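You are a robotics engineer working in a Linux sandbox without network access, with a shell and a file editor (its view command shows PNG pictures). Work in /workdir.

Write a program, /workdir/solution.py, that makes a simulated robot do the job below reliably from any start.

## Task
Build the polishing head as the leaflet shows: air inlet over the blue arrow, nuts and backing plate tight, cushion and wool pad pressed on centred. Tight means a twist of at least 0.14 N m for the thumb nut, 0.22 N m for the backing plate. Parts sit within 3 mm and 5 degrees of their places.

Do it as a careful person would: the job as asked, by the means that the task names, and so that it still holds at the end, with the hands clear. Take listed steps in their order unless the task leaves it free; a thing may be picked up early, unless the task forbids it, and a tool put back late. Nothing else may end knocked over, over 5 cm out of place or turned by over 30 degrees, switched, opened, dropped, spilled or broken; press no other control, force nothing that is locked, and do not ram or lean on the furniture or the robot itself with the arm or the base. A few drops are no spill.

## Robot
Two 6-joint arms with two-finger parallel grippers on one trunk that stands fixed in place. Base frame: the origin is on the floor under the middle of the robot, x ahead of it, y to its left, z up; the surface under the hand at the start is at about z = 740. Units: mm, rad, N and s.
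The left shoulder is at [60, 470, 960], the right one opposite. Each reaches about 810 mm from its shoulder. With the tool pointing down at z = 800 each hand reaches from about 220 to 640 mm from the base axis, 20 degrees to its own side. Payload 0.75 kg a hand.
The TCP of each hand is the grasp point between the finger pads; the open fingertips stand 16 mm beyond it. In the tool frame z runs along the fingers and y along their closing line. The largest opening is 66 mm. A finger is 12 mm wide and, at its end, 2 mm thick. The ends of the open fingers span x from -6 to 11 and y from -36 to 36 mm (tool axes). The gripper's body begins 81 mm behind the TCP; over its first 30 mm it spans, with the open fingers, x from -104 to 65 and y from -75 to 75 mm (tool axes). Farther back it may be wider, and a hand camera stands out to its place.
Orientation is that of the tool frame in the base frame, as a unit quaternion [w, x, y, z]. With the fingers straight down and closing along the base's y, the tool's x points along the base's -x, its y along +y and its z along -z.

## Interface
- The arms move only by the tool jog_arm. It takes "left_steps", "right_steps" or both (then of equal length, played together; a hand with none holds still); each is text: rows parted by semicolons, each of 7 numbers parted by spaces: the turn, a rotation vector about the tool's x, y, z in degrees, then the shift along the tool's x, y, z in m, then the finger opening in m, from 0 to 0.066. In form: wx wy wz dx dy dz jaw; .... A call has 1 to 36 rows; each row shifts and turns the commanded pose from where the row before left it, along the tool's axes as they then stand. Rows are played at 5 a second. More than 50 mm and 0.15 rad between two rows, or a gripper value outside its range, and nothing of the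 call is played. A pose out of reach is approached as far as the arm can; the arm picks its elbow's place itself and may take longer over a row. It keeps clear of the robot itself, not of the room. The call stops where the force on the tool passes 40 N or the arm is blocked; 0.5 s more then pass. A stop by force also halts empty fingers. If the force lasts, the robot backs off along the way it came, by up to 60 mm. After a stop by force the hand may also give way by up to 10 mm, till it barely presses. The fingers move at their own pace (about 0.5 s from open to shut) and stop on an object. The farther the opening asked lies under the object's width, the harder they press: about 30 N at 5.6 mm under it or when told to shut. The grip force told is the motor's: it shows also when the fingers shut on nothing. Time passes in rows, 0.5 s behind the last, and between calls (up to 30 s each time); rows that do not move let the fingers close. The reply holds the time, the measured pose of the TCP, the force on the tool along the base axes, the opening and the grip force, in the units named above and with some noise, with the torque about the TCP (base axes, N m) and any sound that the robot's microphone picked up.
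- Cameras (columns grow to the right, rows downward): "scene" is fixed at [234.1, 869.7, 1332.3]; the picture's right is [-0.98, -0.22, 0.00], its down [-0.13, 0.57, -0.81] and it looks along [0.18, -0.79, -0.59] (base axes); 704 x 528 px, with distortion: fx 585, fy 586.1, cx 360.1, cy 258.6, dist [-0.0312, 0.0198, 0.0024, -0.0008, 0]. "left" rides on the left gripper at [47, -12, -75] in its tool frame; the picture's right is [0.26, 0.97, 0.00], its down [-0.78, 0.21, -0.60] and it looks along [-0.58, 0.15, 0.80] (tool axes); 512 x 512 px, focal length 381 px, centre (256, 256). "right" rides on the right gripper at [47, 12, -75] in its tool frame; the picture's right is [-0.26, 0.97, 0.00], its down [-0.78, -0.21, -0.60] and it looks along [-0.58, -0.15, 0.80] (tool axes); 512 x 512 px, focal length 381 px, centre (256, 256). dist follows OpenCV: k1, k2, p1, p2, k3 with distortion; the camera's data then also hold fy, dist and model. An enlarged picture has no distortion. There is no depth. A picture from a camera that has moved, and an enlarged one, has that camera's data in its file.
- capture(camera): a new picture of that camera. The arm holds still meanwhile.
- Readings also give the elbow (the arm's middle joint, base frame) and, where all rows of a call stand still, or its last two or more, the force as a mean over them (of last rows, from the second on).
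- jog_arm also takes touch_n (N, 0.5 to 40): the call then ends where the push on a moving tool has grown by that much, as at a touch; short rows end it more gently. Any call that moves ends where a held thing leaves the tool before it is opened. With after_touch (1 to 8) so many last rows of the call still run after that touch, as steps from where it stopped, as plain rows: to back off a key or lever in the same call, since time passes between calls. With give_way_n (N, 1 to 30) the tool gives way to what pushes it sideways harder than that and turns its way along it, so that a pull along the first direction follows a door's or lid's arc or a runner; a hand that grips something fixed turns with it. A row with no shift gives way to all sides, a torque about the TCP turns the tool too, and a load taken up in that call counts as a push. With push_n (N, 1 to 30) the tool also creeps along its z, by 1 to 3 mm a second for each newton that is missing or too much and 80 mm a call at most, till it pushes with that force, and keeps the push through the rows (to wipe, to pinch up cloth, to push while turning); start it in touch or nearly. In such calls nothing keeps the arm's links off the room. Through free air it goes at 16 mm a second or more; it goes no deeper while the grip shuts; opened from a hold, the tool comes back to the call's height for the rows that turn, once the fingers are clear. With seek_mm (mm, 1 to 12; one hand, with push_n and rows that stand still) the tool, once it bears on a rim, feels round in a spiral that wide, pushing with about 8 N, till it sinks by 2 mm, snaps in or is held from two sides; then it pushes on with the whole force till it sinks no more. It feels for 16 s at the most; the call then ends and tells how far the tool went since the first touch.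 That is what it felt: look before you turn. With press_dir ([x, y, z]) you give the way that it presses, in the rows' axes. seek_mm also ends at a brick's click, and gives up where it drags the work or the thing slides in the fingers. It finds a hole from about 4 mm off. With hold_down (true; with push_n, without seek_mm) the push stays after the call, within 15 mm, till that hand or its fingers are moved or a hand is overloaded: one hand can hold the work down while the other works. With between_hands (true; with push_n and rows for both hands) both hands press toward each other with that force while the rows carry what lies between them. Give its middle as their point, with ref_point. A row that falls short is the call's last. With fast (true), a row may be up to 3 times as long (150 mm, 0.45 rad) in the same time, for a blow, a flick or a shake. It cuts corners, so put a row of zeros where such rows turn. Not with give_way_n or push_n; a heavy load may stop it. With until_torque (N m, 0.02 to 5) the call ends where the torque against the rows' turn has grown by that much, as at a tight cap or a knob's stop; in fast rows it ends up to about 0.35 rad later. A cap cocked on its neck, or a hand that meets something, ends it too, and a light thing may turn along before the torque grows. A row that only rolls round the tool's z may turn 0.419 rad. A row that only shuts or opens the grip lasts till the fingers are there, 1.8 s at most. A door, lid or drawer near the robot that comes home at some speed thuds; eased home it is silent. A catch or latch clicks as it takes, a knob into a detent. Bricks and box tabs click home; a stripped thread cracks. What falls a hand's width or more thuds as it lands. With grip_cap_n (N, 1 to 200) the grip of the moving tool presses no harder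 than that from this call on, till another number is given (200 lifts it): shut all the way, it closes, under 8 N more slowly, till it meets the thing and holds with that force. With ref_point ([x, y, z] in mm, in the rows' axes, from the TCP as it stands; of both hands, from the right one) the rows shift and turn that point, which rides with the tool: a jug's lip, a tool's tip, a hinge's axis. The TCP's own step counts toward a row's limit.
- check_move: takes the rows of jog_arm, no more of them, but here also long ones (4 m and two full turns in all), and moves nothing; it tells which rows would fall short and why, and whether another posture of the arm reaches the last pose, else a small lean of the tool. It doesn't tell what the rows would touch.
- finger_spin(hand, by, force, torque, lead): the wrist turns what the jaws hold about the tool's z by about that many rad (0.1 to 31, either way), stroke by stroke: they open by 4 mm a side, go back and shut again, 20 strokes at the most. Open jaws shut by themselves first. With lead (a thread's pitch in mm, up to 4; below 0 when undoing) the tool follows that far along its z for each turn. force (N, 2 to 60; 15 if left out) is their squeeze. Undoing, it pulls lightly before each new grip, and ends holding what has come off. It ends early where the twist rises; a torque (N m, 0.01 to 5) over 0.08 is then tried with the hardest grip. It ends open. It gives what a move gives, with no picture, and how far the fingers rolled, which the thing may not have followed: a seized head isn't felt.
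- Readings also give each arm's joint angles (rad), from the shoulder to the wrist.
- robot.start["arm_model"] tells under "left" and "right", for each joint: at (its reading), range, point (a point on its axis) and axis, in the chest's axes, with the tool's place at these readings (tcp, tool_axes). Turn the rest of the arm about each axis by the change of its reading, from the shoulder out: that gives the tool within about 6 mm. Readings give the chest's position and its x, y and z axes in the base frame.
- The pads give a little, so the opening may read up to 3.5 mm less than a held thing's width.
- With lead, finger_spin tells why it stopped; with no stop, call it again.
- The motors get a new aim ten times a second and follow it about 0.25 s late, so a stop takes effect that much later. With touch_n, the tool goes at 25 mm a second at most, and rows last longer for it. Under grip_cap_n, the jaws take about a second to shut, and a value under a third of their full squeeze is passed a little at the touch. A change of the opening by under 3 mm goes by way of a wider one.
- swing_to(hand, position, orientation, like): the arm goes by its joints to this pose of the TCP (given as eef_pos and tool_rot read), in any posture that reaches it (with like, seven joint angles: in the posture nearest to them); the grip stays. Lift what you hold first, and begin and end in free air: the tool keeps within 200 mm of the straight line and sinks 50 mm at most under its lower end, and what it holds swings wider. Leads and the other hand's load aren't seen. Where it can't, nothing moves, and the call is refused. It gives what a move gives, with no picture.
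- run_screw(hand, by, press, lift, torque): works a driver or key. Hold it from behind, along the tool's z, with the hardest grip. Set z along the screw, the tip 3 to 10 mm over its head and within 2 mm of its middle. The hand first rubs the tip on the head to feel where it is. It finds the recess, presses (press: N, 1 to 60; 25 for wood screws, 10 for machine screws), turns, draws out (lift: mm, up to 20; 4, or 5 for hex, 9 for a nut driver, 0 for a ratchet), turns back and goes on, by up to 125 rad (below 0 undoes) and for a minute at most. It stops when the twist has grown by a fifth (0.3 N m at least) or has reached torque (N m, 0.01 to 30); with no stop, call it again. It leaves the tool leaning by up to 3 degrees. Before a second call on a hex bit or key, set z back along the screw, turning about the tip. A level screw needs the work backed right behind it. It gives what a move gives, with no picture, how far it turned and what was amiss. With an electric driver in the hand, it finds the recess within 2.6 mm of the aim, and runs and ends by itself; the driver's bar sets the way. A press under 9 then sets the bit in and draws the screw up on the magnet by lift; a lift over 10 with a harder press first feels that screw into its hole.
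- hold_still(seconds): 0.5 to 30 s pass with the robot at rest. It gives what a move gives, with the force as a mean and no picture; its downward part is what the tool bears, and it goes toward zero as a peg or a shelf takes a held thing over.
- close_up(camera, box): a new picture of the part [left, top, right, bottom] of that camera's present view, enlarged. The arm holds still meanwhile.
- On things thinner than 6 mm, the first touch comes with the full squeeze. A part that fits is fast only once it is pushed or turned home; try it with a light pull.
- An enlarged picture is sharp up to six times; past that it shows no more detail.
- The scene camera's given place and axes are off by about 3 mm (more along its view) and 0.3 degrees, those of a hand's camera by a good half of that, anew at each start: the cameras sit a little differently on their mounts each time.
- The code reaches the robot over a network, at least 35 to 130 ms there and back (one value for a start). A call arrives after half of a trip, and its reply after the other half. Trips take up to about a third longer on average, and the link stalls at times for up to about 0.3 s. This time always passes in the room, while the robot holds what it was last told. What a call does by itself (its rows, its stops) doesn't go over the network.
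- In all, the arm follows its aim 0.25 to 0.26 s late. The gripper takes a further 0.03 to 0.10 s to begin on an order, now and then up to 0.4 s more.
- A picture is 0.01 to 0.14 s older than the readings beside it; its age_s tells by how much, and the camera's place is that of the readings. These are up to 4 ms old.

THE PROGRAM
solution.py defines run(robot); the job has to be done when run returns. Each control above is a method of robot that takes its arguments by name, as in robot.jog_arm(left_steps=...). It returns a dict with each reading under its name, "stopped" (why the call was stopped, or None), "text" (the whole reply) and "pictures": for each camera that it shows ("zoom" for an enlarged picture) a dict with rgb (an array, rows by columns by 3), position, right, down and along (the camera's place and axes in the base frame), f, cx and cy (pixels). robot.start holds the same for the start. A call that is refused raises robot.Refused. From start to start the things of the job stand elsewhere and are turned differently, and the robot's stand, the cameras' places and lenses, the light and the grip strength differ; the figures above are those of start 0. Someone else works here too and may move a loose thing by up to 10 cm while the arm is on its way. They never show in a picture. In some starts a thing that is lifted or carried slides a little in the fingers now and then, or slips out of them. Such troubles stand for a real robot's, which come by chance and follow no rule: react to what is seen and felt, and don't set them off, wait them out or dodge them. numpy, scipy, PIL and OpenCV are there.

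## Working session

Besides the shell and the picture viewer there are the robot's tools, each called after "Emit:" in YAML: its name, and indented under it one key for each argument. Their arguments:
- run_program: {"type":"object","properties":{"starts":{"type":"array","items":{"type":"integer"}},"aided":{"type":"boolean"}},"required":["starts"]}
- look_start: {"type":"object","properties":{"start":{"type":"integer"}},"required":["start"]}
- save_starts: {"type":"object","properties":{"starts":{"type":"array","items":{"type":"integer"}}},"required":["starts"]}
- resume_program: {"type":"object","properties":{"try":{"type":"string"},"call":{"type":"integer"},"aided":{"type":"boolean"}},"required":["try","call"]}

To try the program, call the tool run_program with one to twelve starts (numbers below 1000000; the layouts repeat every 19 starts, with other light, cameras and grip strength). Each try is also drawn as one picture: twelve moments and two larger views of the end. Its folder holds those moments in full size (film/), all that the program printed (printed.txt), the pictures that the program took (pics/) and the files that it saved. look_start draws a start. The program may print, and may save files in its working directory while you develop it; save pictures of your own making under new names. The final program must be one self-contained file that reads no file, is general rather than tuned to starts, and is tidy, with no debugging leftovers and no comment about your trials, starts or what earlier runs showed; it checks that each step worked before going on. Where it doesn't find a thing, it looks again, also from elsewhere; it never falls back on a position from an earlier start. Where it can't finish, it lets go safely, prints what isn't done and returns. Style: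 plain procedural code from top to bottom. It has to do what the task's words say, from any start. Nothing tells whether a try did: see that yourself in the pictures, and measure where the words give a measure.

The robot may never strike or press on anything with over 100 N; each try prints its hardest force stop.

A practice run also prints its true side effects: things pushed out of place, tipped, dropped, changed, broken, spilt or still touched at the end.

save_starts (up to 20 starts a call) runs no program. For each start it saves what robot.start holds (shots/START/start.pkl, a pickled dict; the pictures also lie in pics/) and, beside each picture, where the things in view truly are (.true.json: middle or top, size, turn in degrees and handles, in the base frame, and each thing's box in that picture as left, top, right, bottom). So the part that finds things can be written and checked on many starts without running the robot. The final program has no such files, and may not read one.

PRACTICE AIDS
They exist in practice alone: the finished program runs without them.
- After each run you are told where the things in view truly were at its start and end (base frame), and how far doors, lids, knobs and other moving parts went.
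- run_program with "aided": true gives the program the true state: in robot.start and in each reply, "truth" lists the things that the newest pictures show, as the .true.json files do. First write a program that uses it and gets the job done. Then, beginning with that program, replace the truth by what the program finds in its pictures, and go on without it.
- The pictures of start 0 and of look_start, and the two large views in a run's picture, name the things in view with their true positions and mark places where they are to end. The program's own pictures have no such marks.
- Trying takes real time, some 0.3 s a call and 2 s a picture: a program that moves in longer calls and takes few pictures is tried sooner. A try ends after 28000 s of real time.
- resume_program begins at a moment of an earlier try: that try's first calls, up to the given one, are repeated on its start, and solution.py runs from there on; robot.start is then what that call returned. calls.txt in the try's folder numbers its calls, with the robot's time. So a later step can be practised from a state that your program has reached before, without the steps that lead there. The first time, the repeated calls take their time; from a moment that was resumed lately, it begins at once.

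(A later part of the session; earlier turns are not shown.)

Emit:
run_program:
  starts: [72,73,74,75,76,77,78,79,80,81,65,70]
  aided: true

```text
start 72: the program ran to its end; ended at 1098 s after 859 calls; force stops 0; side effects: none; picture: runs/053_start72/film.png
truly, at the start (base frame, mm): air motor middle [481.0, 286.0, 788.0], turned 107.0 degrees; clamp flange middle [507.0, 424.0, 749.0], turned 8.0 degrees; splash guard middle [339.0, 175.0, 748.0], turned -178.0 degrees; thumb nut middle [396.0, 3.0, 747.0], turned 110.0 degrees; thumb nut middle [396.0, -44.0, 747.0], turned -150.0 degrees; thumb nut middle [608.0, 238.0, 747.0], turned 170.0 degrees; backing plate middle [376.0, 77.0, 755.0], turned 143.0 degrees; foam cushion middle [616.0, 159.0, 746.0], turned -70.0 degrees; small wool pad middle [515.0, -151.0, 749.0], turned -75.0 degrees; mounting flange middle [490.0, 120.0, 786.0], turned -90.0 degrees
truly, at the end (base frame, mm): air motor middle [590.0, 231.0, 761.0], turned 63.0 degrees; clamp flange middle [507.0, 424.0, 749.0], turned 8.0 degrees; splash guard middle [336.0, 162.0, 748.0], turned -178.0 degrees; thumb nut middle [381.0, -95.0, 747.0], turned 91.0 degrees; thumb nut middle [396.0, -43.0, 747.0], turned -150.0 degrees; thumb nut middle [615.0, 245.0, 747.0], turned 165.0 degrees; backing plate middle [387.0, -73.0, 764.0], turned -28.0 degrees; foam cushion middle [616.0, 159.0, 746.0], turned -70.0 degrees; small wool pad middle [515.0, -151.0, 749.0], turned -75.0 degrees
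Setback: the plate is not where it was
Setback: the left arm was stopped: stopped in row 6 (left hand): the arm was blocked; the commanded pose is now the measured one
Setback: the left arm was stopped: stopped in row 10 (left hand): the held thing left the tool; the commanded pose is now the measured one
Gave up, as dev stop. Not done: put on the motor, put on the clamp, put on the nut, run a nut down, tighten a nut, put on the guard, put on the plate, run the plate down, tighten the plate, press on the cushion, press on the pad.

start 73: the program ran to its end; ended at 1116 s after 964 calls; force stops 0; side effects: none; picture: runs/053_start73/film.png
truly, at the start (base frame, mm): air motor middle [640.0, 243.0, 788.0], turned -134.0 degrees; clamp flange middle [526.0, 147.0, 749.0], turned -84.0 degrees; splash guard middle [645.0, 99.0, 748.0], turned -122.0 degrees; thumb nut middle [407.0, 49.0, 747.0], turned -70.0 degrees; thumb nut middle [381.0, -287.0, 747.0], turned -37.0 degrees; thumb nut middle [400.0, -171.0, 747.0], turned 105.0 degrees; backing plate middle [502.0, 44.0, 755.0], turned -101.0 degrees; foam cushion middle [491.0, -336.0, 746.0], turned -63.0 degrees; small wool pad middle [508.0, -242.0, 749.0], turned 80.0 degrees; mounting flange middle [490.0, -80.0, 786.0], turned -90.0 degrees
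truly, at the end (base frame, mm): air motor middle [328.0, -58.0, 788.0], turned 117.0 degrees; clamp flange middle [526.0, 147.0, 749.0], turned -84.0 degrees; splash guard middle [406.0, 156.0, 748.0], turned 146.0 degrees; thumb nut middle [381.0, -287.0, 747.0], turned -37.0 degrees; thumb nut middle [400.0, -171.0, 747.0], turned 105.0 degrees; backing plate middle [382.0, 114.0, 764.0], turned 111.0 degrees; foam cushion middle [491.0, -336.0, 746.0], turned -63.0 degrees; small wool pad middle [508.0, -242.0, 749.0], turned 80.0 degrees; dome tweeter middle [350.0, 935.0, 756.0], turned -90.0 degrees; screw block middle [545.0, 860.0, 751.0], turned -90.0 degrees
Setback: the nut is not where it was
Setback: the plate is not where it was
Gave up, as dev stop. Not done: put on the motor, put on the clamp, put on the nut, run a nut down, tighten a nut, put on the guard, put on the plate, run the plate down, tighten the plate, press on the cushion, press on the pad.

start 74: the program ran to its end; ended at 850 s after 710 calls; force stops 0; side effects: none; picture: runs/053_start74/film.png
truly, at the start (base frame, mm): air motor middle [348.0, 99.0, 788.0], turned 120.0 degrees; clamp flange middle [474.0, 386.0, 749.0], turned 79.0 degrees; splash guard middle [612.0, 419.0, 748.0], turned 64.0 degrees; thumb nut middle [587.0, 321.0, 747.0], turned 63.0 degrees; thumb nut middle [553.0, 56.0, 747.0], turned -66.0 degrees; thumb nut middle [541.0, -62.0, 747.0], turned -139.0 degrees; backing plate middle [492.0, 42.0, 755.0], turned 178.0 degrees; foam cushion middle [618.0, 75.0, 746.0], turned 122.0 degrees; small wool pad middle [491.0, -238.0, 749.0], turned -50.0 degrees; mounting flange middle [490.0, 170.0, 786.0], turned -90.0 degrees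; leaflet middle [796.0, 177.0, 873.0], turned -90.0 degrees
truly, at the end (base frame, mm): air motor middle [441.0, -81.0, 788.0], turned 118.0 degrees; clamp flange middle [474.0, 386.0, 749.0], turned 79.0 degrees; splash guard middle [561.0, -165.0, 748.0], turned 69.0 degrees; thumb nut middle [419.0, 56.0, 747.0], turned -16.0 degrees; thumb nut middle [553.0, 56.0, 747.0], turned -66.0 degrees; thumb nut middle [541.0, -62.0, 747.0], turned -139.0 degrees; backing plate middle [492.0, 42.0, 755.0], turned 178.0 degrees; foam cushion middle [618.0, 75.0, 746.0], turned 122.0 degrees; small wool pad middle [491.0, -238.0, 749.0], turned -50.0 degrees; test amplifier middle [555.0, -885.0, 790.0], turned -90.0 degrees
Setback: the nut is not where it was
Setback: the guard is not where it was
Setback: the plate is not where it was
Setback: the plate is not where it was
Setback: the plate is not where it was
Gave up, as dev stop. Not done: put on the motor, put on the clamp, put on the nut, run a nut down, tighten a nut, put on the guard, put on the plate, run the plate down, tighten the plate, press on the cushion, press on the pad.

start 75: the program ran to its end; ended at 1629 s after 1250 calls; force stops 0; side effects: none; picture: runs/053_start75/film.png
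truly, at the start (base frame, mm): air motor middle [365.0, 410.0, 788.0], turned -66.0 degrees; clamp flange middle [542.0, 497.0, 749.0], turned 9.0 degrees; splash guard middle [539.0, 304.0, 748.0], turned -7.0 degrees; thumb nut middle [636.0, -93.0, 747.0], turned -114.0 degrees; thumb nut middle [534.0, -106.0, 747.0], turned -135.0 degrees; thumb nut middle [607.0, -223.0, 747.0], turned 63.0 degrees; backing plate middle [484.0, 30.0, 755.0], turned 8.0 degrees; foam cushion middle [375.0, 47.0, 746.0], turned -172.0 degrees; small wool pad middle [531.0, -177.0, 749.0], turned -14.0 degrees; mounting flange middle [490.0, 170.0, 786.0], turned -90.0 degrees; leaflet middle [789.0, 182.0, 873.0], turned -97.0 degrees
truly, at the end (base frame, mm): air motor middle [363.0, 407.0, 788.0], turned -65.0 degrees; clamp flange middle [542.0, 497.0, 749.0], turned 9.0 degrees; splash guard middle [323.0, 236.0, 748.0], turned -29.0 degrees; thumb nut middle [636.0, -93.0, 747.0], turned -114.0 degrees; thumb nut middle [612.0, -580.0, 750.0], turned -21.0 degrees; thumb nut middle [607.0, -223.0, 747.0], turned 63.0 degrees; backing plate middle [440.0, -118.0, 755.0], turned 75.0 degrees; foam cushion middle [375.0, 47.0, 746.0], turned -172.0 degrees; small wool pad middle [531.0, -177.0, 749.0], turned -14.0 degrees; test amplifier middle [555.0, -885.0, 790.0], turned -90.0 degrees
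Setback: the guard does not lie as it seemed to
Setback: the left arm was stopped: stopped in row 6 (left hand): the arm was blocked; the commanded pose is now the measured one
Setback: the motor does not lie as it seemed to
Setback: the motor does not lie as it seemed to
Gave up, as dev stop. Not done: put on the motor, put on the clamp, put on the nut, run a nut down, tighten a nut, put on the guard, put on the plate, run the plate down, tighten the plate, press on the cushion, press on the pad.

start 76: the program ran to its end; ended at 1326 s after 1049 calls; force stops 0; side effects: none; picture: runs/053_start76/film.png
truly, at the start (base frame, mm): air motor middle [595.0, 296.0, 788.0], turned -120.0 degrees; clamp flange middle [343.0, 428.0, 749.0], turned -47.0 degrees; splash guard middle [317.0, 284.0, 748.0], turned 69.0 degrees; thumb nut middle [366.0, 161.0, 747.0], turned 175.0 degrees; thumb nut middle [440.0, 11.0, 747.0], turned 155.0 degrees; thumb nut middle [304.0, 158.0, 747.0], turned -136.0 degrees; backing plate middle [477.0, -209.0, 755.0], turned -76.0 degrees; foam cushion middle [590.0, -146.0, 746.0], turned -163.0 degrees; small wool pad middle [538.0, -5.0, 749.0], turned 167.0 degrees; mounting flange middle [490.0, 170.0, 786.0], turned -90.0 degrees; leaflet middle [772.0, 239.0, 873.0], turned -86.0 degrees
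truly, at the end (base frame, mm): air motor middle [312.0, 185.0, 788.0], turned -140.0 degrees; clamp flange middle [343.0, 428.0, 749.0], turned -47.0 degrees; splash guard middle [266.0, 292.0, 748.0], turned 62.0 degrees; thumb nut middle [269.0, 306.0, 753.0], turned -87.0 degrees; thumb nut middle [395.0, -26.0, 747.0], turned 159.0 degrees; thumb nut middle [374.0, -246.0, 747.0], turned -149.0 degrees; backing plate middle [343.0, -91.0, 755.0], turned 5.0 degrees; foam cushion middle [590.0, -146.0, 746.0], turned -163.0 degrees; small wool pad middle [538.0, -5.0, 749.0], turned 167.0 degrees; test amplifier middle [555.0, -885.0, 790.0], turned -90.0 degrees
Setback: the nut is not where it was
Setback: the plate is not where it was
Gave up, as dev stop. Not done: put on the motor, put on the clamp, put on the nut, run a nut down, tighten a nut, put on the guard, put on the plate, run the plate down, tighten the plate, press on the cushion, press on the pad.

start 77: the program ran to its end; ended at 1102 s after 969 calls; force stops 0; side effects: none; picture: runs/053_start77/film.png
truly, at the start (base frame, mm): air motor middle [341.0, 15.0, 788.0], turned 120.0 degrees; clamp flange middle [329.0, 203.0, 749.0], turned -56.0 degrees; splash guard middle [586.0, 220.0, 748.0], turned -94.0 degrees; thumb nut middle [477.0, 124.0, 747.0], turned -136.0 degrees; thumb nut middle [558.0, 68.0, 747.0], turned 41.0 degrees; thumb nut middle [458.0, -391.0, 747.0], turned -45.0 degrees; backing plate middle [485.0, -306.0, 755.0], turned -155.0 degrees; foam cushion middle [263.0, -196.0, 746.0], turned -78.0 degrees; small wool pad middle [620.0, -163.0, 749.0], turned -95.0 degrees; mounting flange middle [490.0, -80.0, 786.0], turned -90.0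 degrees
truly, at the end (base frame, mm): air motor middle [322.0, -59.0, 788.0], turned 118.0 degrees; clamp flange middle [330.0, 202.0, 749.0], turned -56.0 degrees; splash guard middle [439.0, 115.0, 748.0], turned -104.0 degrees; thumb nut middle [434.0, 240.0, 747.0], turned -74.0 degrees; thumb nut middle [558.0, 68.0, 747.0], turned 41.0 degrees; thumb nut middle [458.0, -391.0, 747.0], turned -45.0 degrees; backing plate middle [432.0, -242.0, 755.0], turned 156.0 degrees; foam cushion middle [263.0, -196.0, 746.0], turned -78.0 degrees; small wool pad middle [620.0, -163.0, 749.0], turned -95.0 degrees; screw block middle [545.0, 860.0, 751.0], turned -90.0 degrees
Setback: the nut does not lie as it seemed to
Gave up, as dev stop. Not done: put on the motor, put on the clamp, put on the nut, run a nut down, tighten a nut, put on the guard, put on the plate, run the plate down, tighten the plate, press on the cushion, press on the pad.

start 78: the program ran to its end; ended at 893 s after 733 calls; force stops 1, the hardest at 40 N; side effects: none; picture: runs/053_start78/film.png
truly, at the start (base frame, mm): air motor middle [491.0, -222.0, 788.0], turned -45.0 degrees; clamp flange middle [638.0, 165.0, 749.0], turned -54.0 degrees; splash guard middle [454.0, 194.0, 748.0], turned -96.0 degrees; thumb nut middle [588.0, -179.0, 747.0], turned -146.0 degrees; thumb nut middle [487.0, 77.0, 747.0], turned -175.0 degrees; thumb nut middle [350.0, -42.0, 747.0], turned 170.0 degrees; backing plate middle [381.0, -124.0, 755.0], turned 25.0 degrees; foam cushion middle [281.0, -135.0, 746.0], turned -95.0 degrees; small wool pad middle [393.0, -380.0, 749.0], turned 90.0 degrees; mounting flange middle [490.0, -80.0, 786.0], turned -90.0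 degrees; leaflet middle [776.0, -164.0, 873.0], turned -86.0 degrees
truly, at the end (base frame, mm): air motor middle [306.0, 174.0, 788.0], turned -103.0 degrees; clamp flange middle [638.0, 165.0, 749.0], turned -54.0 degrees; splash guard middle [372.0, 182.0, 748.0], turned -4.0 degrees; thumb nut middle [588.0, -179.0, 747.0], turned -146.0 degrees; thumb nut middle [398.0, 87.0, 747.0], turned 113.0 degrees; thumb nut middle [350.0, -42.0, 747.0], turned 170.0 degrees; backing plate middle [370.0, -241.0, 755.0], turned 133.0 degrees; foam cushion middle [281.0, -135.0, 746.0], turned -95.0 degrees; small wool pad middle [393.0, -380.0, 749.0], turned 90.0 degrees
Setback: the guard is not where it was
Setback: the guard is not where it was
Setback: the guard is not where it was
Setback: the right arm was stopped: stopped in row 1 (right hand): the force on the tool passed its limit at 40 N (the readings are from after the stop); the commanded pose is now the measured one
Gave up, as dev stop. Not done: put on the motor, put on the clamp, put on the nut, run a nut down, tighten a nut, put on the guard, put on the plate, run the plate down, tighten the plate, press on the cushion, press on the pad.

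start 79: the program ran to its end; ended at 1247 s after 1084 calls; force stops 2, the hardest at 40 N; side effects: none; picture: runs/053_start79/film.png
truly, at the start (base frame, mm): air motor middle [626.0, 87.0, 788.0], turned 156.0 degrees; clamp flange middle [377.0, 371.0, 749.0], turned 93.0 degrees; splash guard middle [741.0, 380.0, 748.0], turned 34.0 degrees; thumb nut middle [456.0, -220.0, 747.0], turned 58.0 degrees; thumb nut middle [391.0, 292.0, 747.0], turned -108.0 degrees; thumb nut middle [298.0, -46.0, 747.0], turned -2.0 degrees; backing plate middle [608.0, 282.0, 755.0], turned 94.0 degrees; foam cushion middle [522.0, -67.0, 746.0], turned -112.0 degrees; small wool pad middle [538.0, -182.0, 749.0], turned 85.0 degrees; mounting flange middle [490.0, 120.0, 786.0], turned -90.0 degrees
truly, at the end (base frame, mm): air motor middle [327.0, -171.0, 788.0], turned 144.0 degrees; clamp flange middle [377.0, 371.0, 749.0], turned 93.0 degrees; splash guard middle [318.0, 53.0, 748.0], turned -88.0 degrees; thumb nut middle [456.0, -220.0, 747.0], turned 58.0 degrees; thumb nut middle [382.0, -60.0, 747.0], turned 18.0 degrees; thumb nut middle [298.0, -46.0, 747.0], turned -2.0 degrees; backing plate middle [308.0, 253.0, 755.0], turned 6.0 degrees; foam cushion middle [522.0, -67.0, 746.0], turned -112.0 degrees; small wool pad middle [538.0, -182.0, 749.0], turned 85.0 degrees
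Setback: the nut is not where it was
Setback: the left arm was stopped: stopped in row 1 (left hand): the force on the tool passed its limit at 40 N (the readings are from after the stop); the commanded pose is now the measured one
Setback: the left arm was stopped: stopped in row 1 (left hand): the force on the tool passed its limit at 40 N (the readings are from after the stop); the commanded pose is now the measured one
Setback: the nut is not where it was
Setback: the plate is not where it was
Setback: the plate does not lie as it seemed to
Gave up, as dev stop. Not done: put on the motor, put on the clamp, put on the nut, run a nut down, tighten a nut, put on the guard, put on the plate, run the plate down, tighten the plate, press on the cushion, press on the pad.

start 80: the program ran to its end; ended at 1318 s after 1066 calls; force stops 0; side effects: none; picture: runs/053_start80/film.png
truly, at the start (base frame, mm): air motor middle [346.0, 194.0, 788.0], turned 13.0 degrees; clamp flange middle [421.0, 434.0, 749.0], turned -58.0 degrees; splash guard middle [611.0, 218.0, 748.0], turned -133.0 degrees; thumb nut middle [381.0, 115.0, 747.0], turned -173.0 degrees; thumb nut middle [567.0, 81.0, 747.0], turned -134.0 degrees; thumb nut middle [431.0, -15.0, 747.0], turned -107.0 degrees; backing plate middle [545.0, 339.0, 755.0], turned -9.0 degrees; foam cushion middle [573.0, 3.0, 746.0], turned 57.0 degrees; small wool pad middle [472.0, -115.0, 749.0], turned 2.0 degrees; mounting flange middle [490.0, 170.0, 786.0], turned -90.0 degrees
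truly, at the end (base frame, mm): air motor middle [326.0, -239.0, 788.0], turned 118.0 degrees; clamp flange middle [421.0, 434.0, 749.0], turned -58.0 degrees; splash guard middle [377.0, -61.0, 748.0], turned -157.0 degrees; thumb nut middle [416.0, 121.0, 747.0], turned -91.0 degrees; thumb nut middle [567.0, 81.0, 747.0], turned -134.0 degrees; thumb nut middle [438.0, -240.0, 747.0], turned 144.0 degrees; backing plate middle [382.0, -62.0, 761.0], turned -73.0 degrees; foam cushion middle [573.0, 3.0, 746.0], turned 57.0 degrees; small wool pad middle [472.0, -115.0, 749.0], turned 2.0 degrees; test amplifier middle [555.0, -885.0, 790.0], turned -90.0 degrees
Setback: the nut is not where it was
Setback: the guard lies badly in the fingers
Setback: the guard lies badly in the fingers
Setback: the guard is not where it was
Setback: the fingers missed the plate
Setback: the fingers missed the plate
Setback: the fingers missed the plate
Setback: the fingers missed the plate
Setback: the fingers missed the plate
Setback: the fingers missed the plate
Gave up, as dev stop. Not done: put on the motor, put on the clamp, put on the nut, run a nut down, tighten a nut, put on the guard, put on the plate, run the plate down, tighten the plate, press on the cushion, press on the pad.

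start 81: the program ran to its end; ended at 1131 s after 905 calls; force stops 0; side effects: none; picture: runs/053_start81/film.png
truly, at the start (base frame, mm): air motor middle [300.0, 241.0, 788.0], turned 54.0 degrees; clamp flange middle [313.0, 72.0, 749.0], turned -138.0 degrees; splash guard middle [457.0, 356.0, 748.0], turned -54.0 degrees; thumb nut middle [522.0, -140.0, 747.0], turned 135.0 degrees; thumb nut middle [568.0, -79.0, 747.0], turned 174.0 degrees; thumb nut middle [528.0, -93.0, 747.0], turned 30.0 degrees; backing plate middle [590.0, -204.0, 755.0], turned 122.0 degrees; foam cushion middle [480.0, -454.0, 746.0], turned -87.0 degrees; small wool pad middle [380.0, -105.0, 749.0], turned 113.0 degrees; mounting flange middle [490.0, 20.0, 786.0], turned -90.0 degrees
truly, at the end (base frame, mm): air motor middle [312.0, 255.0, 788.0], turned -135.0 degrees; clamp flange middle [313.0, 72.0, 749.0], turned -138.0 degrees; splash guard middle [438.0, 186.0, 748.0], turned -80.0 degrees; thumb nut middle [522.0, -140.0, 747.0], turned 135.0 degrees; thumb nut middle [568.0, -79.0, 747.0], turned 174.0 degrees; thumb nut middle [302.0, -369.0, 747.0], turned -52.0 degrees; backing plate middle [443.0, -237.0, 755.0], turned -126.0 degrees; foam cushion middle [480.0, -454.0, 746.0], turned -87.0 degrees; small wool pad middle [380.0, -105.0, 749.0], turned 113.0 degrees
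Setback: the guard is not where it was
Gave up, as dev stop. Not done: put on the motor, put on the clamp, put on the nut, run a nut down, tighten a nut, put on the guard, put on the plate, run the plate down, tighten the plate, press on the cushion, press on the pad.

start 65: the program ran to its end; ended at 1010 s after 836 calls; force stops 0; side effects: none; picture: runs/053_start65/film.png
truly, at the start (base frame, mm): air motor middle [590.0, -59.0, 788.0], turned 145.0 degrees; clamp flange middle [663.0, 388.0, 749.0], turned -121.0 degrees; splash guard middle [345.0, 72.0, 748.0], turned 84.0 degrees; thumb nut middle [484.0, -111.0, 747.0], turned -125.0 degrees; thumb nut middle [493.0, -180.0, 747.0], turned 84.0 degrees; thumb nut middle [628.0, -203.0, 747.0], turned -68.0 degrees; backing plate middle [534.0, 209.0, 755.0], turned 155.0 degrees; foam cushion middle [405.0, -37.0, 746.0], turned -15.0 degrees; small wool pad middle [303.0, -102.0, 749.0], turned 108.0 degrees; mounting flange middle [490.0, 70.0, 786.0], turned -90.0 degrees; leaflet middle [772.0, -23.0, 873.0], turned -94.0 degrees
truly, at the end (base frame, mm): air motor middle [364.0, -251.0, 788.0], turned -57.0 degrees; clamp flange middle [663.0, 388.0, 749.0], turned -121.0 degrees; splash guard middle [386.0, 221.0, 748.0], turned 75.0 degrees; thumb nut middle [483.0, -110.0, 747.0], turned -125.0 degrees; thumb nut middle [493.0, -180.0, 747.0], turned 84.0 degrees; thumb nut middle [628.0, -203.0, 747.0], turned -68.0 degrees; backing plate middle [317.0, 55.0, 755.0], turned 39.0 degrees; foam cushion middle [406.0, -38.0, 746.0], turned -16.0 degrees; small wool pad middle [303.0, -102.0, 749.0], turned 108.0 degrees
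Setback: a pose was out of the right arm's reach
While backing off: a pose was out of the right arm's reach
Setback: the nut is not where it was
Setback: the nut is not where it was
Gave up, as dev stop. Not done: put on the motor, put on the clamp, put on the nut, run a nut down, tighten a nut, put on the guard, put on the plate, run the plate down, tighten the plate, press on the cushion, press on the pad.

start 70: the program ran to its end; ended at 1143 s after 929 calls; force stops 0; side effects: none; picture: runs/053_start70/film.png
truly, at the start (base frame, mm): air motor middle [425.0, 283.0, 788.0], turned 91.0 degrees; clamp flange middle [549.0, 404.0, 749.0], turned -23.0 degrees; splash guard middle [553.0, 254.0, 748.0], turned -134.0 degrees; thumb nut middle [658.0, -145.0, 747.0], turned -26.0 degrees; thumb nut middle [385.0, -157.0, 747.0], turned -148.0 degrees; thumb nut middle [514.0, -246.0, 747.0], turned 1.0 degrees; backing plate middle [454.0, 202.0, 755.0], turned 159.0 degrees; foam cushion middle [519.0, -126.0, 746.0], turned 70.0 degrees; small wool pad middle [515.0, -384.0, 749.0], turned 8.0 degrees; mounting flange middle [490.0, 20.0, 786.0], turned -90.0 degrees
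truly, at the end (base frame, mm): air motor middle [329.0, -54.0, 788.0], turned 122.0 degrees; clamp flange middle [549.0, 404.0, 749.0], turned -23.0 degrees; splash guard middle [602.0, -192.0, 748.0], turned 175.0 degrees; thumb nut middle [658.0, -145.0, 747.0], turned -26.0 degrees; thumb nut middle [385.0, -157.0, 747.0], turned -148.0 degrees; thumb nut middle [520.0, -86.0, 750.0], turned -139.0 degrees; backing plate middle [437.0, 181.0, 755.0], turned 119.0 degrees; foam cushion middle [525.0, -126.0, 746.0], turned 61.0 degrees; small wool pad middle [515.0, -384.0, 749.0], turned 8.0 degrees
Setback: the fingers landed on something
Setback: the fingers landed on something
Setback: the fingers landed on something
Setback: the fingers landed on something
Setback: the fingers landed on something
Setback: the fingers landed on something
Setback: the guard does not lie as it seemed to
Gave up, as dev stop. Not done: put on the motor, put on the clamp, put on the nut, run a nut down, tighten a nut, put on the guard, put on the plate, run the plate down, tighten the plate, press on the cushion, press on the pad.
```

```bash
cd /workdir; for s in 72 73 74 75 76 77 78 79 80 81 65 70; do echo "== $s: $(grep -h "RESULT" runs/053_start$s/log.txt | cut -d' ' -f3- | cut -c1-150 | tr '\n' '|')"; done; grep -h " LIE " runs/053_start*/log.txt | cut -d' ' -f3- | sed 's/\[\([0-9.]*, [-0-9.]*\), \([0-9.]*\)\]/z\2/' | sort | uniq -c
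```

```text
== 72: upright nut [([378.0, -91.0, 747.0], 0), ([608.0, 238.0, 747.0], 0)]|upright guard [([336.0, 162.0, 748.0], 0)]|lost plate|
== 73: lost nut|upright guard [([405.0, 152.0, 748.0], 0)]|lost plate|upright motor [([328.0, -58.0, 788.0], 0)]|
== 74: upright nut [([419.0, 56.0, 747.0], 0), ([553.0, 56.0, 747.0], 0), ([541.0, -62.0, 747.0], 0)]|upright guard [([446.0, -101.0, 748.0], 0)]|trouble plate the plate is not where it was|upright motor [([441.0, -81.0, 788.0], 0)]|
== 75: lost nut|upright guard [([323.0, 236.0, 748.0], 0)]|upright plate [([440.0, -118.0, 755.0], 0)]|trouble motor the motor does not lie as it seemed to|
== 76: upright nut [([366.0, 161.0, 747.0], 0), ([395.0, -26.0, 747.0], 0), ([374.0, -246.0, 747.0], 0)]|upright guard [([310.0, 241.0, 748.0], 0)]|upright plate [([343.0, -91.0, 755.0], 0)]|upright motor [([312.0, 185.0, 788.0], 0)]|
== 77: upright nut [([434.0, 240.0, 747.0], 0), ([558.0, 68.0, 747.0], 0), ([458.0, -391.0, 747.0], 0)]|upright guard [([439.0, 115.0, 748.0], 0)]|upright plate [([432.0, -242.0, 755.0], 0)]|upright motor [([322.0, -59.0, 788.0], 0)]|
== 78: upright nut [([588.0, -179.0, 747.0], 0), ([398.0, 87.0, 747.0], 0), ([350.0, -42.0, 747.0], 0)]|trouble guard the guard is not where it was|upright plate [([370.0, -241.0, 755.0], 0)]|upright motor [([306.0, 174.0, 788.0], 0)]|
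== 79: upright nut [([456.0, -220.0, 747.0], 0), ([382.0, -60.0, 747.0], 0), ([298.0, -46.0, 747.0], 0)]|upright guard [([318.0, 53.0, 748.0], 0)]|upright plate [([308.0, 253.0, 755.0], 0)]|upright motor [([327.0, -171.0, 788.0], 0)]|
== 80: upright nut [([381.0, 115.0, 747.0], 0), ([567.0, 81.0, 747.0], 0), ([438.0, -240.0, 747.0], 0)]|trouble guard the guard is not where it was|trouble plate the fingers missed the plate|upright motor [([326.0, -239.0, 788.0], 0)]|
== 81: upright nut [([522.0, -140.0, 747.0], 0), ([568.0, -79.0, 747.0], 0), ([302.0, -369.0, 747.0], 0)]|upright guard [([438.0, 186.0, 748.0], 0)]|upright plate [([443.0, -237.0, 755.0], 0)]|upright motor [([312.0, 255.0, 788.0], 0)]|
== 65: trouble nut the nut is not where it was|upright guard [([386.0, 221.0, 748.0], 0)]|upright plate [([317.0, 55.0, 755.0], 0)]|upright motor [([364.0, -251.0, 788.0], 0)]|
== 70: trouble nut the fingers landed on something|upright guard [([602.0, -192.0, 748.0], 0)]|upright plate [([437.0, 181.0, 755.0], 0)]|upright motor [([329.0, -54.0, 788.0], 0)]|
      1 ('guard', 180) ('guard', 180) [(z748.0, 180)]
      2 ('guard', 180) guard [(z748.0, 0)]
      7 ('motor', 90) ('motor', 90) [(z761.0, 90)]
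      1 ('motor', 90) ('motor', 90) [(z762.0, 90)]
      4 ('nut', 180) ('nut', 180) [(z747.0, 180)]
      6 ('nut', 90) ('nut', 90) [(z750.0, 90)]
      1 ('nut', 90) ('nut', 90) [(z756.0, 90)]
      1 ('nut', 90) nut []
      4 ('plate', 180) ('plate', 180) [(z755.0, 180)]
      2 ('plate', 51) ('plate', 51) [(z758.0, 50)]
      4 ('plate', 51) ('plate', 51) [(z758.0, 52)]
      3 ('plate', 51) ('plate', 51) [(z758.0, 53)]
     12 guard guard [(z748.0, 0)]
     13 motor motor [(z788.0, 0)]
     13 nut nut [(z747.0, 0)]
     12 plate plate [(z755.0, 0)]
      1 plate plate []
```

```bash
cd /workdir; show(){ awk "/TEST $2/{p=1;print;next} /TEST /{p=0} p" runs/053_start$1/log.txt | grep -v "   fit\|  low\|reach \[\|identify\|mark\| open \| grasp \|draw in \[\]" | sed 's/np.float64//g; s/np.int64//g; s/array//g; s/\(\.[0-9]\)[0-9]\{4,\}/\1/g' | cut -c1-${3:-200}; }; echo 72; show 72 plate | tail -9; show 72 motor | tail -14; echo 73; show 73 nut | tail -4;  echo 75; show 75 motor | tail -12; echo 78; show 78 guard | tail -9; grep -B7 STOPPED runs/053_start78/log.txt | cut -c1-170; echo 79;  grep -B5 STOPPED runs/053_start79/log.txt | cut -c1-170
```

```text
72
426 LIE plate plate [([376.0, 77.0, 755.0], 0)]
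427 pick plate 0.66 [ 0.17 -0.07 -0.24  0.04  0.07  0.  ]
436 width 49.4 26.3 [-0.13  0.05  0.81 -0.03  0.03  0.11]
439 held plate 0.76 49.4 [-0.53  0.19  0.13  0.21 -0.48 -0.01]
448 DROPPED plate h 106.37 tilt 15.32 [([387.0, -73.0, 764.0], 154)]
686 MISSING nut [([381.0, -95.0, 747.0], {'yaw': 91.0, 'tilt': 0, 'foot_top_z': [740.0, 754.0]}), ([396.0, -43.0, 747.0], {'yaw': -150.0, 'tilt': 0, 'foot_top_z': [740.0, 754.0]}), ([608.0, 238.0, 747
686 MISSING plate [([387.0, -73.0, 764.0], {'yaw': -28.0, 'tilt': 154, 'foot_top_z': [737.0, 791.0]})]
686 FOUND [('plate', None)] [([387.0, -73.0, 764.0], 154)]
686 RESULT lost plate
1057 SOUND stops so far: 1
1060 SOUND stops so far: 1
1065 SOUND stops so far: 1
1068 SOUND stops so far: 1
1073 SOUND stops so far: 1
1079 SOUND stops so far: 1
1082 SOUND stops so far: 1
1087 SOUND stops so far: 1
1091 SOUND stops so far: 1
1092 MISSING nut [([381.0, -95.0, 747.0], {'yaw': 91.0, 'tilt': 0, 'foot_top_z': [740.0, 754.0]}), ([396.0, -43.0, 747.0], {'yaw': -150.0, 'tilt': 0, 'foot_top_z': [740.0, 754.0]}), ([615.0, 245.0, 74
1092 MISSING plate [([387.0, -73.0, 764.0], {'yaw': -28.0, 'tilt': 154, 'foot_top_z': [737.0, 791.0]})]
1092 STEP 20 put on the motor calls 856 cpu 73
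1097 SOUND stops so far: 1
1098 SOUND stops so far: 1
73
273 DROPPED nut h 104.14 tilt -20.07 [([162.0, 421.0, 750.0], 90), ([400.0, -171.0, 747.0], 0)]
476 MISSING nut [([381.0, -287.0, 747.0], {'yaw': -37.0, 'tilt': 0, 'foot_top_z': [740.0, 754.0]}), ([400.0, -171.0, 747.0], {'yaw': 105.0, 'tilt': 0, 'foot_top_z': [740.0, 754.0]})]
476 FOUND [('nut', ([ 400., -169.])), ('nut', ([ 382., -285.])), ('nut', None)] [([381.0, -287.0, 747.0], 0), ([400.0, -171.0, 747.0], 0)]
476 RESULT lost nut
75
1584 SOUND stops so far: 1
1595 SOUND stops so far: 1
1606 SOUND stops so far: 1
1613 MISSING nut [([636.0, -93.0, 747.0], {'yaw': -114.0, 'tilt': 0, 'foot_top_z': [740.0, 754.0]}), ([612.0, -580.0, 750.0], {'yaw': -21.0, 'tilt': 90, 'foot_top_z': [737.0, 762.0]}), ([607.0, -223.0
1617 SOUND stops so far: 1
1619 LIE motor motor [([363.0, 407.0, 788.0], 0)]
1619 TROUBLE the motor does not lie as it seemed to
1622 SOUND stops so far: 1
1622 RESULT trouble motor the motor does not lie as it seemed to
1622 STEP 20 put on the motor calls 1247 cpu 86
1628 SOUND stops so far: 1
1629 SOUND stops so far: 1
78
408 pick ('guard', 180) 0.61 [ 0.73  0.97  5.69 -0.11 -0.13 -0.  ]
419 width 56.1 19.5 [ 0.91 -0.78  1.17 -0.28 -0.69 -0.01]
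422 held ('guard', 180) 0.54 56.1 [ 1.2  -0.14 -0.46  0.27  0.08  0.01]
430 held ('guard', 180) 0.57 56.1 [-0.   -0.01  0.03  0.06  0.02 -0.01]
436 rest ('guard', 180) 5.55
439 RIGHT ('guard', 180) {'hand': 'left', 'spot': None, 'yaw': (45.3), 'cost': (4.5)}
446 pick ('guard', 180) 0.3 [ 0.23  1.11  2.38 -0.07  0.12 -0.  ]
446 TROUBLE the guard is not where it was
451 RESULT trouble guard the guard is not where it was
578 width 49.4 19.6 [-0.34 -1.11  0.52  0.4   0.14 -0.19]
     fit 118 call 476 0.78 n120 [-1.55  0.71 -1.1   0.19 -0.45  2.38]
581 held ('plate', 51) 0.78 49.4 [-1.4   0.79 -0.95  0.19 -0.45  2.38]
     fit 119 call 480 0.78 n117 [-0.21  0.04 -0.45  0.53 -0.01 -0.02]
591 held ('plate', 51) 0.78 49.4 [-0.01 -0.08 -0.04  0.68  0.18  0.15]
593    low 9 [-2.45 -0.74 -7.35 -0.53  0.43  0.39] [-3.3, -4.6, 25.5]
594    low 6 [-2.06 -1.39 -8.52 -0.53  0.57  0.15] [-3.8, -5.8, 31.1]
595 STOPPED jog_arm stopped in row 1 (right hand): the force on the tool passed its limit at 40 | 48.4 [ 375.67 -232.85  765.99]
79
326    reach [ 0.31 -0.04  0.06 -0.07 -0.17 -0.29] [0.5, 0.4, 1.9]
327    reach [-0.95 -0.23 -0.43 -0.24  0.12 -0.05] [0.2, -0.7, 2.0]
328    reach [ 1.    0.66  0.87  0.16 -0.1   0.53] [0.8, -1.1, 0.9]
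328    reach [ 1.48 -0.64 -0.14  0.01 -0.17 -0.31] [-3.8, -0.1, 16.0]
332 grasp [ 1.32 -0.67 -0.05 -0.14 -0.24 -0.31]
333 STOPPED jog_arm stopped in row 1 (left hand): the force on the tool passed its limit at 40  | 18.9 [293.21 372.54 742.83]
--
351 SOUND stops so far: 1, the hardest at 40 N
351    reach [ 1.23 -0.33 -0.53  0.02 -0.26 -0.13] [0.1, 0.1, 3.1]
352 SOUND stops so far: 1, the hardest at 40 N
352    reach [-0.46  0.59 -0.51  0.32  0.24  0.53] [-0.8, 0.4, 11.5]
352 grasp [-0.46  0.59 -0.51  0.32  0.24  0.53]
353 STOPPED jog_arm stopped in row 1 (left hand): the force on the tool passed its limit at 40  | 22.8 [292.8  370.99 742.76]
```

```bash
cd /workdir; f(){ grep -v "stops so far\|   fit\|identify\|MISSING" $1 | sed 's/np.float64//g; s/np.int64//g; s/array//g; s/\(\.[0-9]\)[0-9]\{4,\}/\1/g' | cut -c1-210; }; for s in 72 75; do f runs/053_start$s/log.txt | grep -B6 "STOPPED" | grep -v "reach \[\|  low"; done; echo 65; f runs/053_start65/log.txt | grep -B8 -m1 "out of reach" | grep -v "reach \[\|  low"; echo 79; f runs/053_start79/log.txt | grep -B16 -m1 STOPPED | grep -v "reach \["; cat runs/051_start*/log.txt | grep "  reach" | sed 's/.*\] \[//; s/\]//' | python3 -c "
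import sys,numpy as np
F=np.array([[float(x) for x in l.split(',')] for l in sys.stdin]); print(len(F),np.percentile(F[:,2],[1,50,90,99,99.7,99.9,100]))"; cat runs/051_start*/log.txt | grep "  low" | sed 's/.*\] \[//; s/\]//' | python3 -c "
import sys,numpy as np
F=np.array([[float(x) for x in l.split(',')] for l in sys.stdin]); print(len(F),np.percentile(F[:,2],[1,50,90,99,99.7,99.9,100]))"
```

```text
709 grasp [-0.    0.22 -0.31  0.44 -0.27 -0.03]
710 width 22.5 26.0 [ 0.11 -0.21  0.02  0.28 -0.26 -0.03]
712 draw in []
713 held motor 0.72 22.4 [-0.27  0.16 -0.21  0.46  0.05  0.09]
725 STOPPED jog_arm stopped in row 6 (left hand): the arm was blocked; the commanded pose is no | 22.4 [ 316.64 -111.41  819.28]
--
929 grasp [ 0.24 -0.06  0.3  -0.29 -0.29 -0.28]
931 width 22.8 26.1 [-0.82  1.08  0.22 -0.2   0.15 -0.08]
932 draw in []
933 held motor 0.71 22.8 [-0.21 -0.95 -0.31  0.15  0.08 -0.01]
936 STOPPED jog_arm stopped in row 10 (left hand): the held thing left the tool; the commanded  | 0.0 [457.36 236.5  903.58]
1486 grasp [ 0.36 -0.92  0.57 -0.29 -0.06 -0.18]
1488 width 22.1 32.7 [ 0.21 -0.41  0.56 -0.27  0.17 -0.18]
1489 draw in []
1490 held motor 0.79 22.1 [-1.07  0.48 -0.51  0.01 -0.09  0.83]
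1502 STOPPED jog_arm stopped in row 6 (left hand): the arm was blocked; the commanded pose is no | 22.0 [311.96 -46.16 802.01]
65
220 grasp [ 0.55 -0.21 -0.13  0.06  0.12 -0.13]
222 width 18.3 33.3 [ 0.08 -0.83 -0.26 -0.17  0.27 -0.09]
224 held nut 0.95 18.3 [-0.21  0.73 -0.21 -0.09  0.11  0.39]
231 SOUND right hand out of reach, approached as far as the arm can: row 29 (row 29: the arm can't take that pose from this posture; short by 5.0 mm and 0.052 rad)
79
258 grasp [-0.3   0.15  0.64 -0.05  0.04 -0.16]
260 width 19.1 22.2 [ 0.99 -0.4   0.81 -0.34 -0.25 -0.16]
262 held nut 0.89 19.1 [ 0.89  0.25  0.02 -0.67 -0.06 -0.05]
272 DROPPED nut h 62.56 tilt -18.68 [([456.0, -220.0, 747.0], 0), ([289.0, 372.0, 747.0], 180), ([298.0, -46.0, 747.0], 0)]
280 mark 66.71
312 FOUND [('nut', ([296., -46.])), ('nut', ([ 454., -222.])), (('nut', 180), ([288., 371.]))] [([456.0, -220.0, 747.0], 0), ([289.0, 372.0, 747.0], 180), ([298.0, -46.0, 747.0], 0)]
312 RIGHT ('nut', 180) {'hand': 'left', 'tilt': (0), 'azimuth': (326.2), 'spot': ([380.  , 240.  , 741.31]), 'yaw': (46.2), 'cost': (7.5)}
320 LIE ('nut', 180) ('nut', 180) [([289.0, 372.0, 747.0], 180)]
322 pick ('nut', 180) 0.77 [-0.06 -0.11 -0.8   0.01  0.01  0.  ]
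332 grasp [ 1.32 -0.67 -0.05 -0.14 -0.24 -0.31]
333 STOPPED jog_arm stopped in row 1 (left hand): the force on the tool passed its limit at 40  | 18.9 [293.21 372.54 742.83]
1617 [-0.184   1.6     2.3     3.1     3.6     4.7536  6.6   ]
1977 [-3.7     1.1     3.9    10.124  11.4216 12.4096 13.    ]
```

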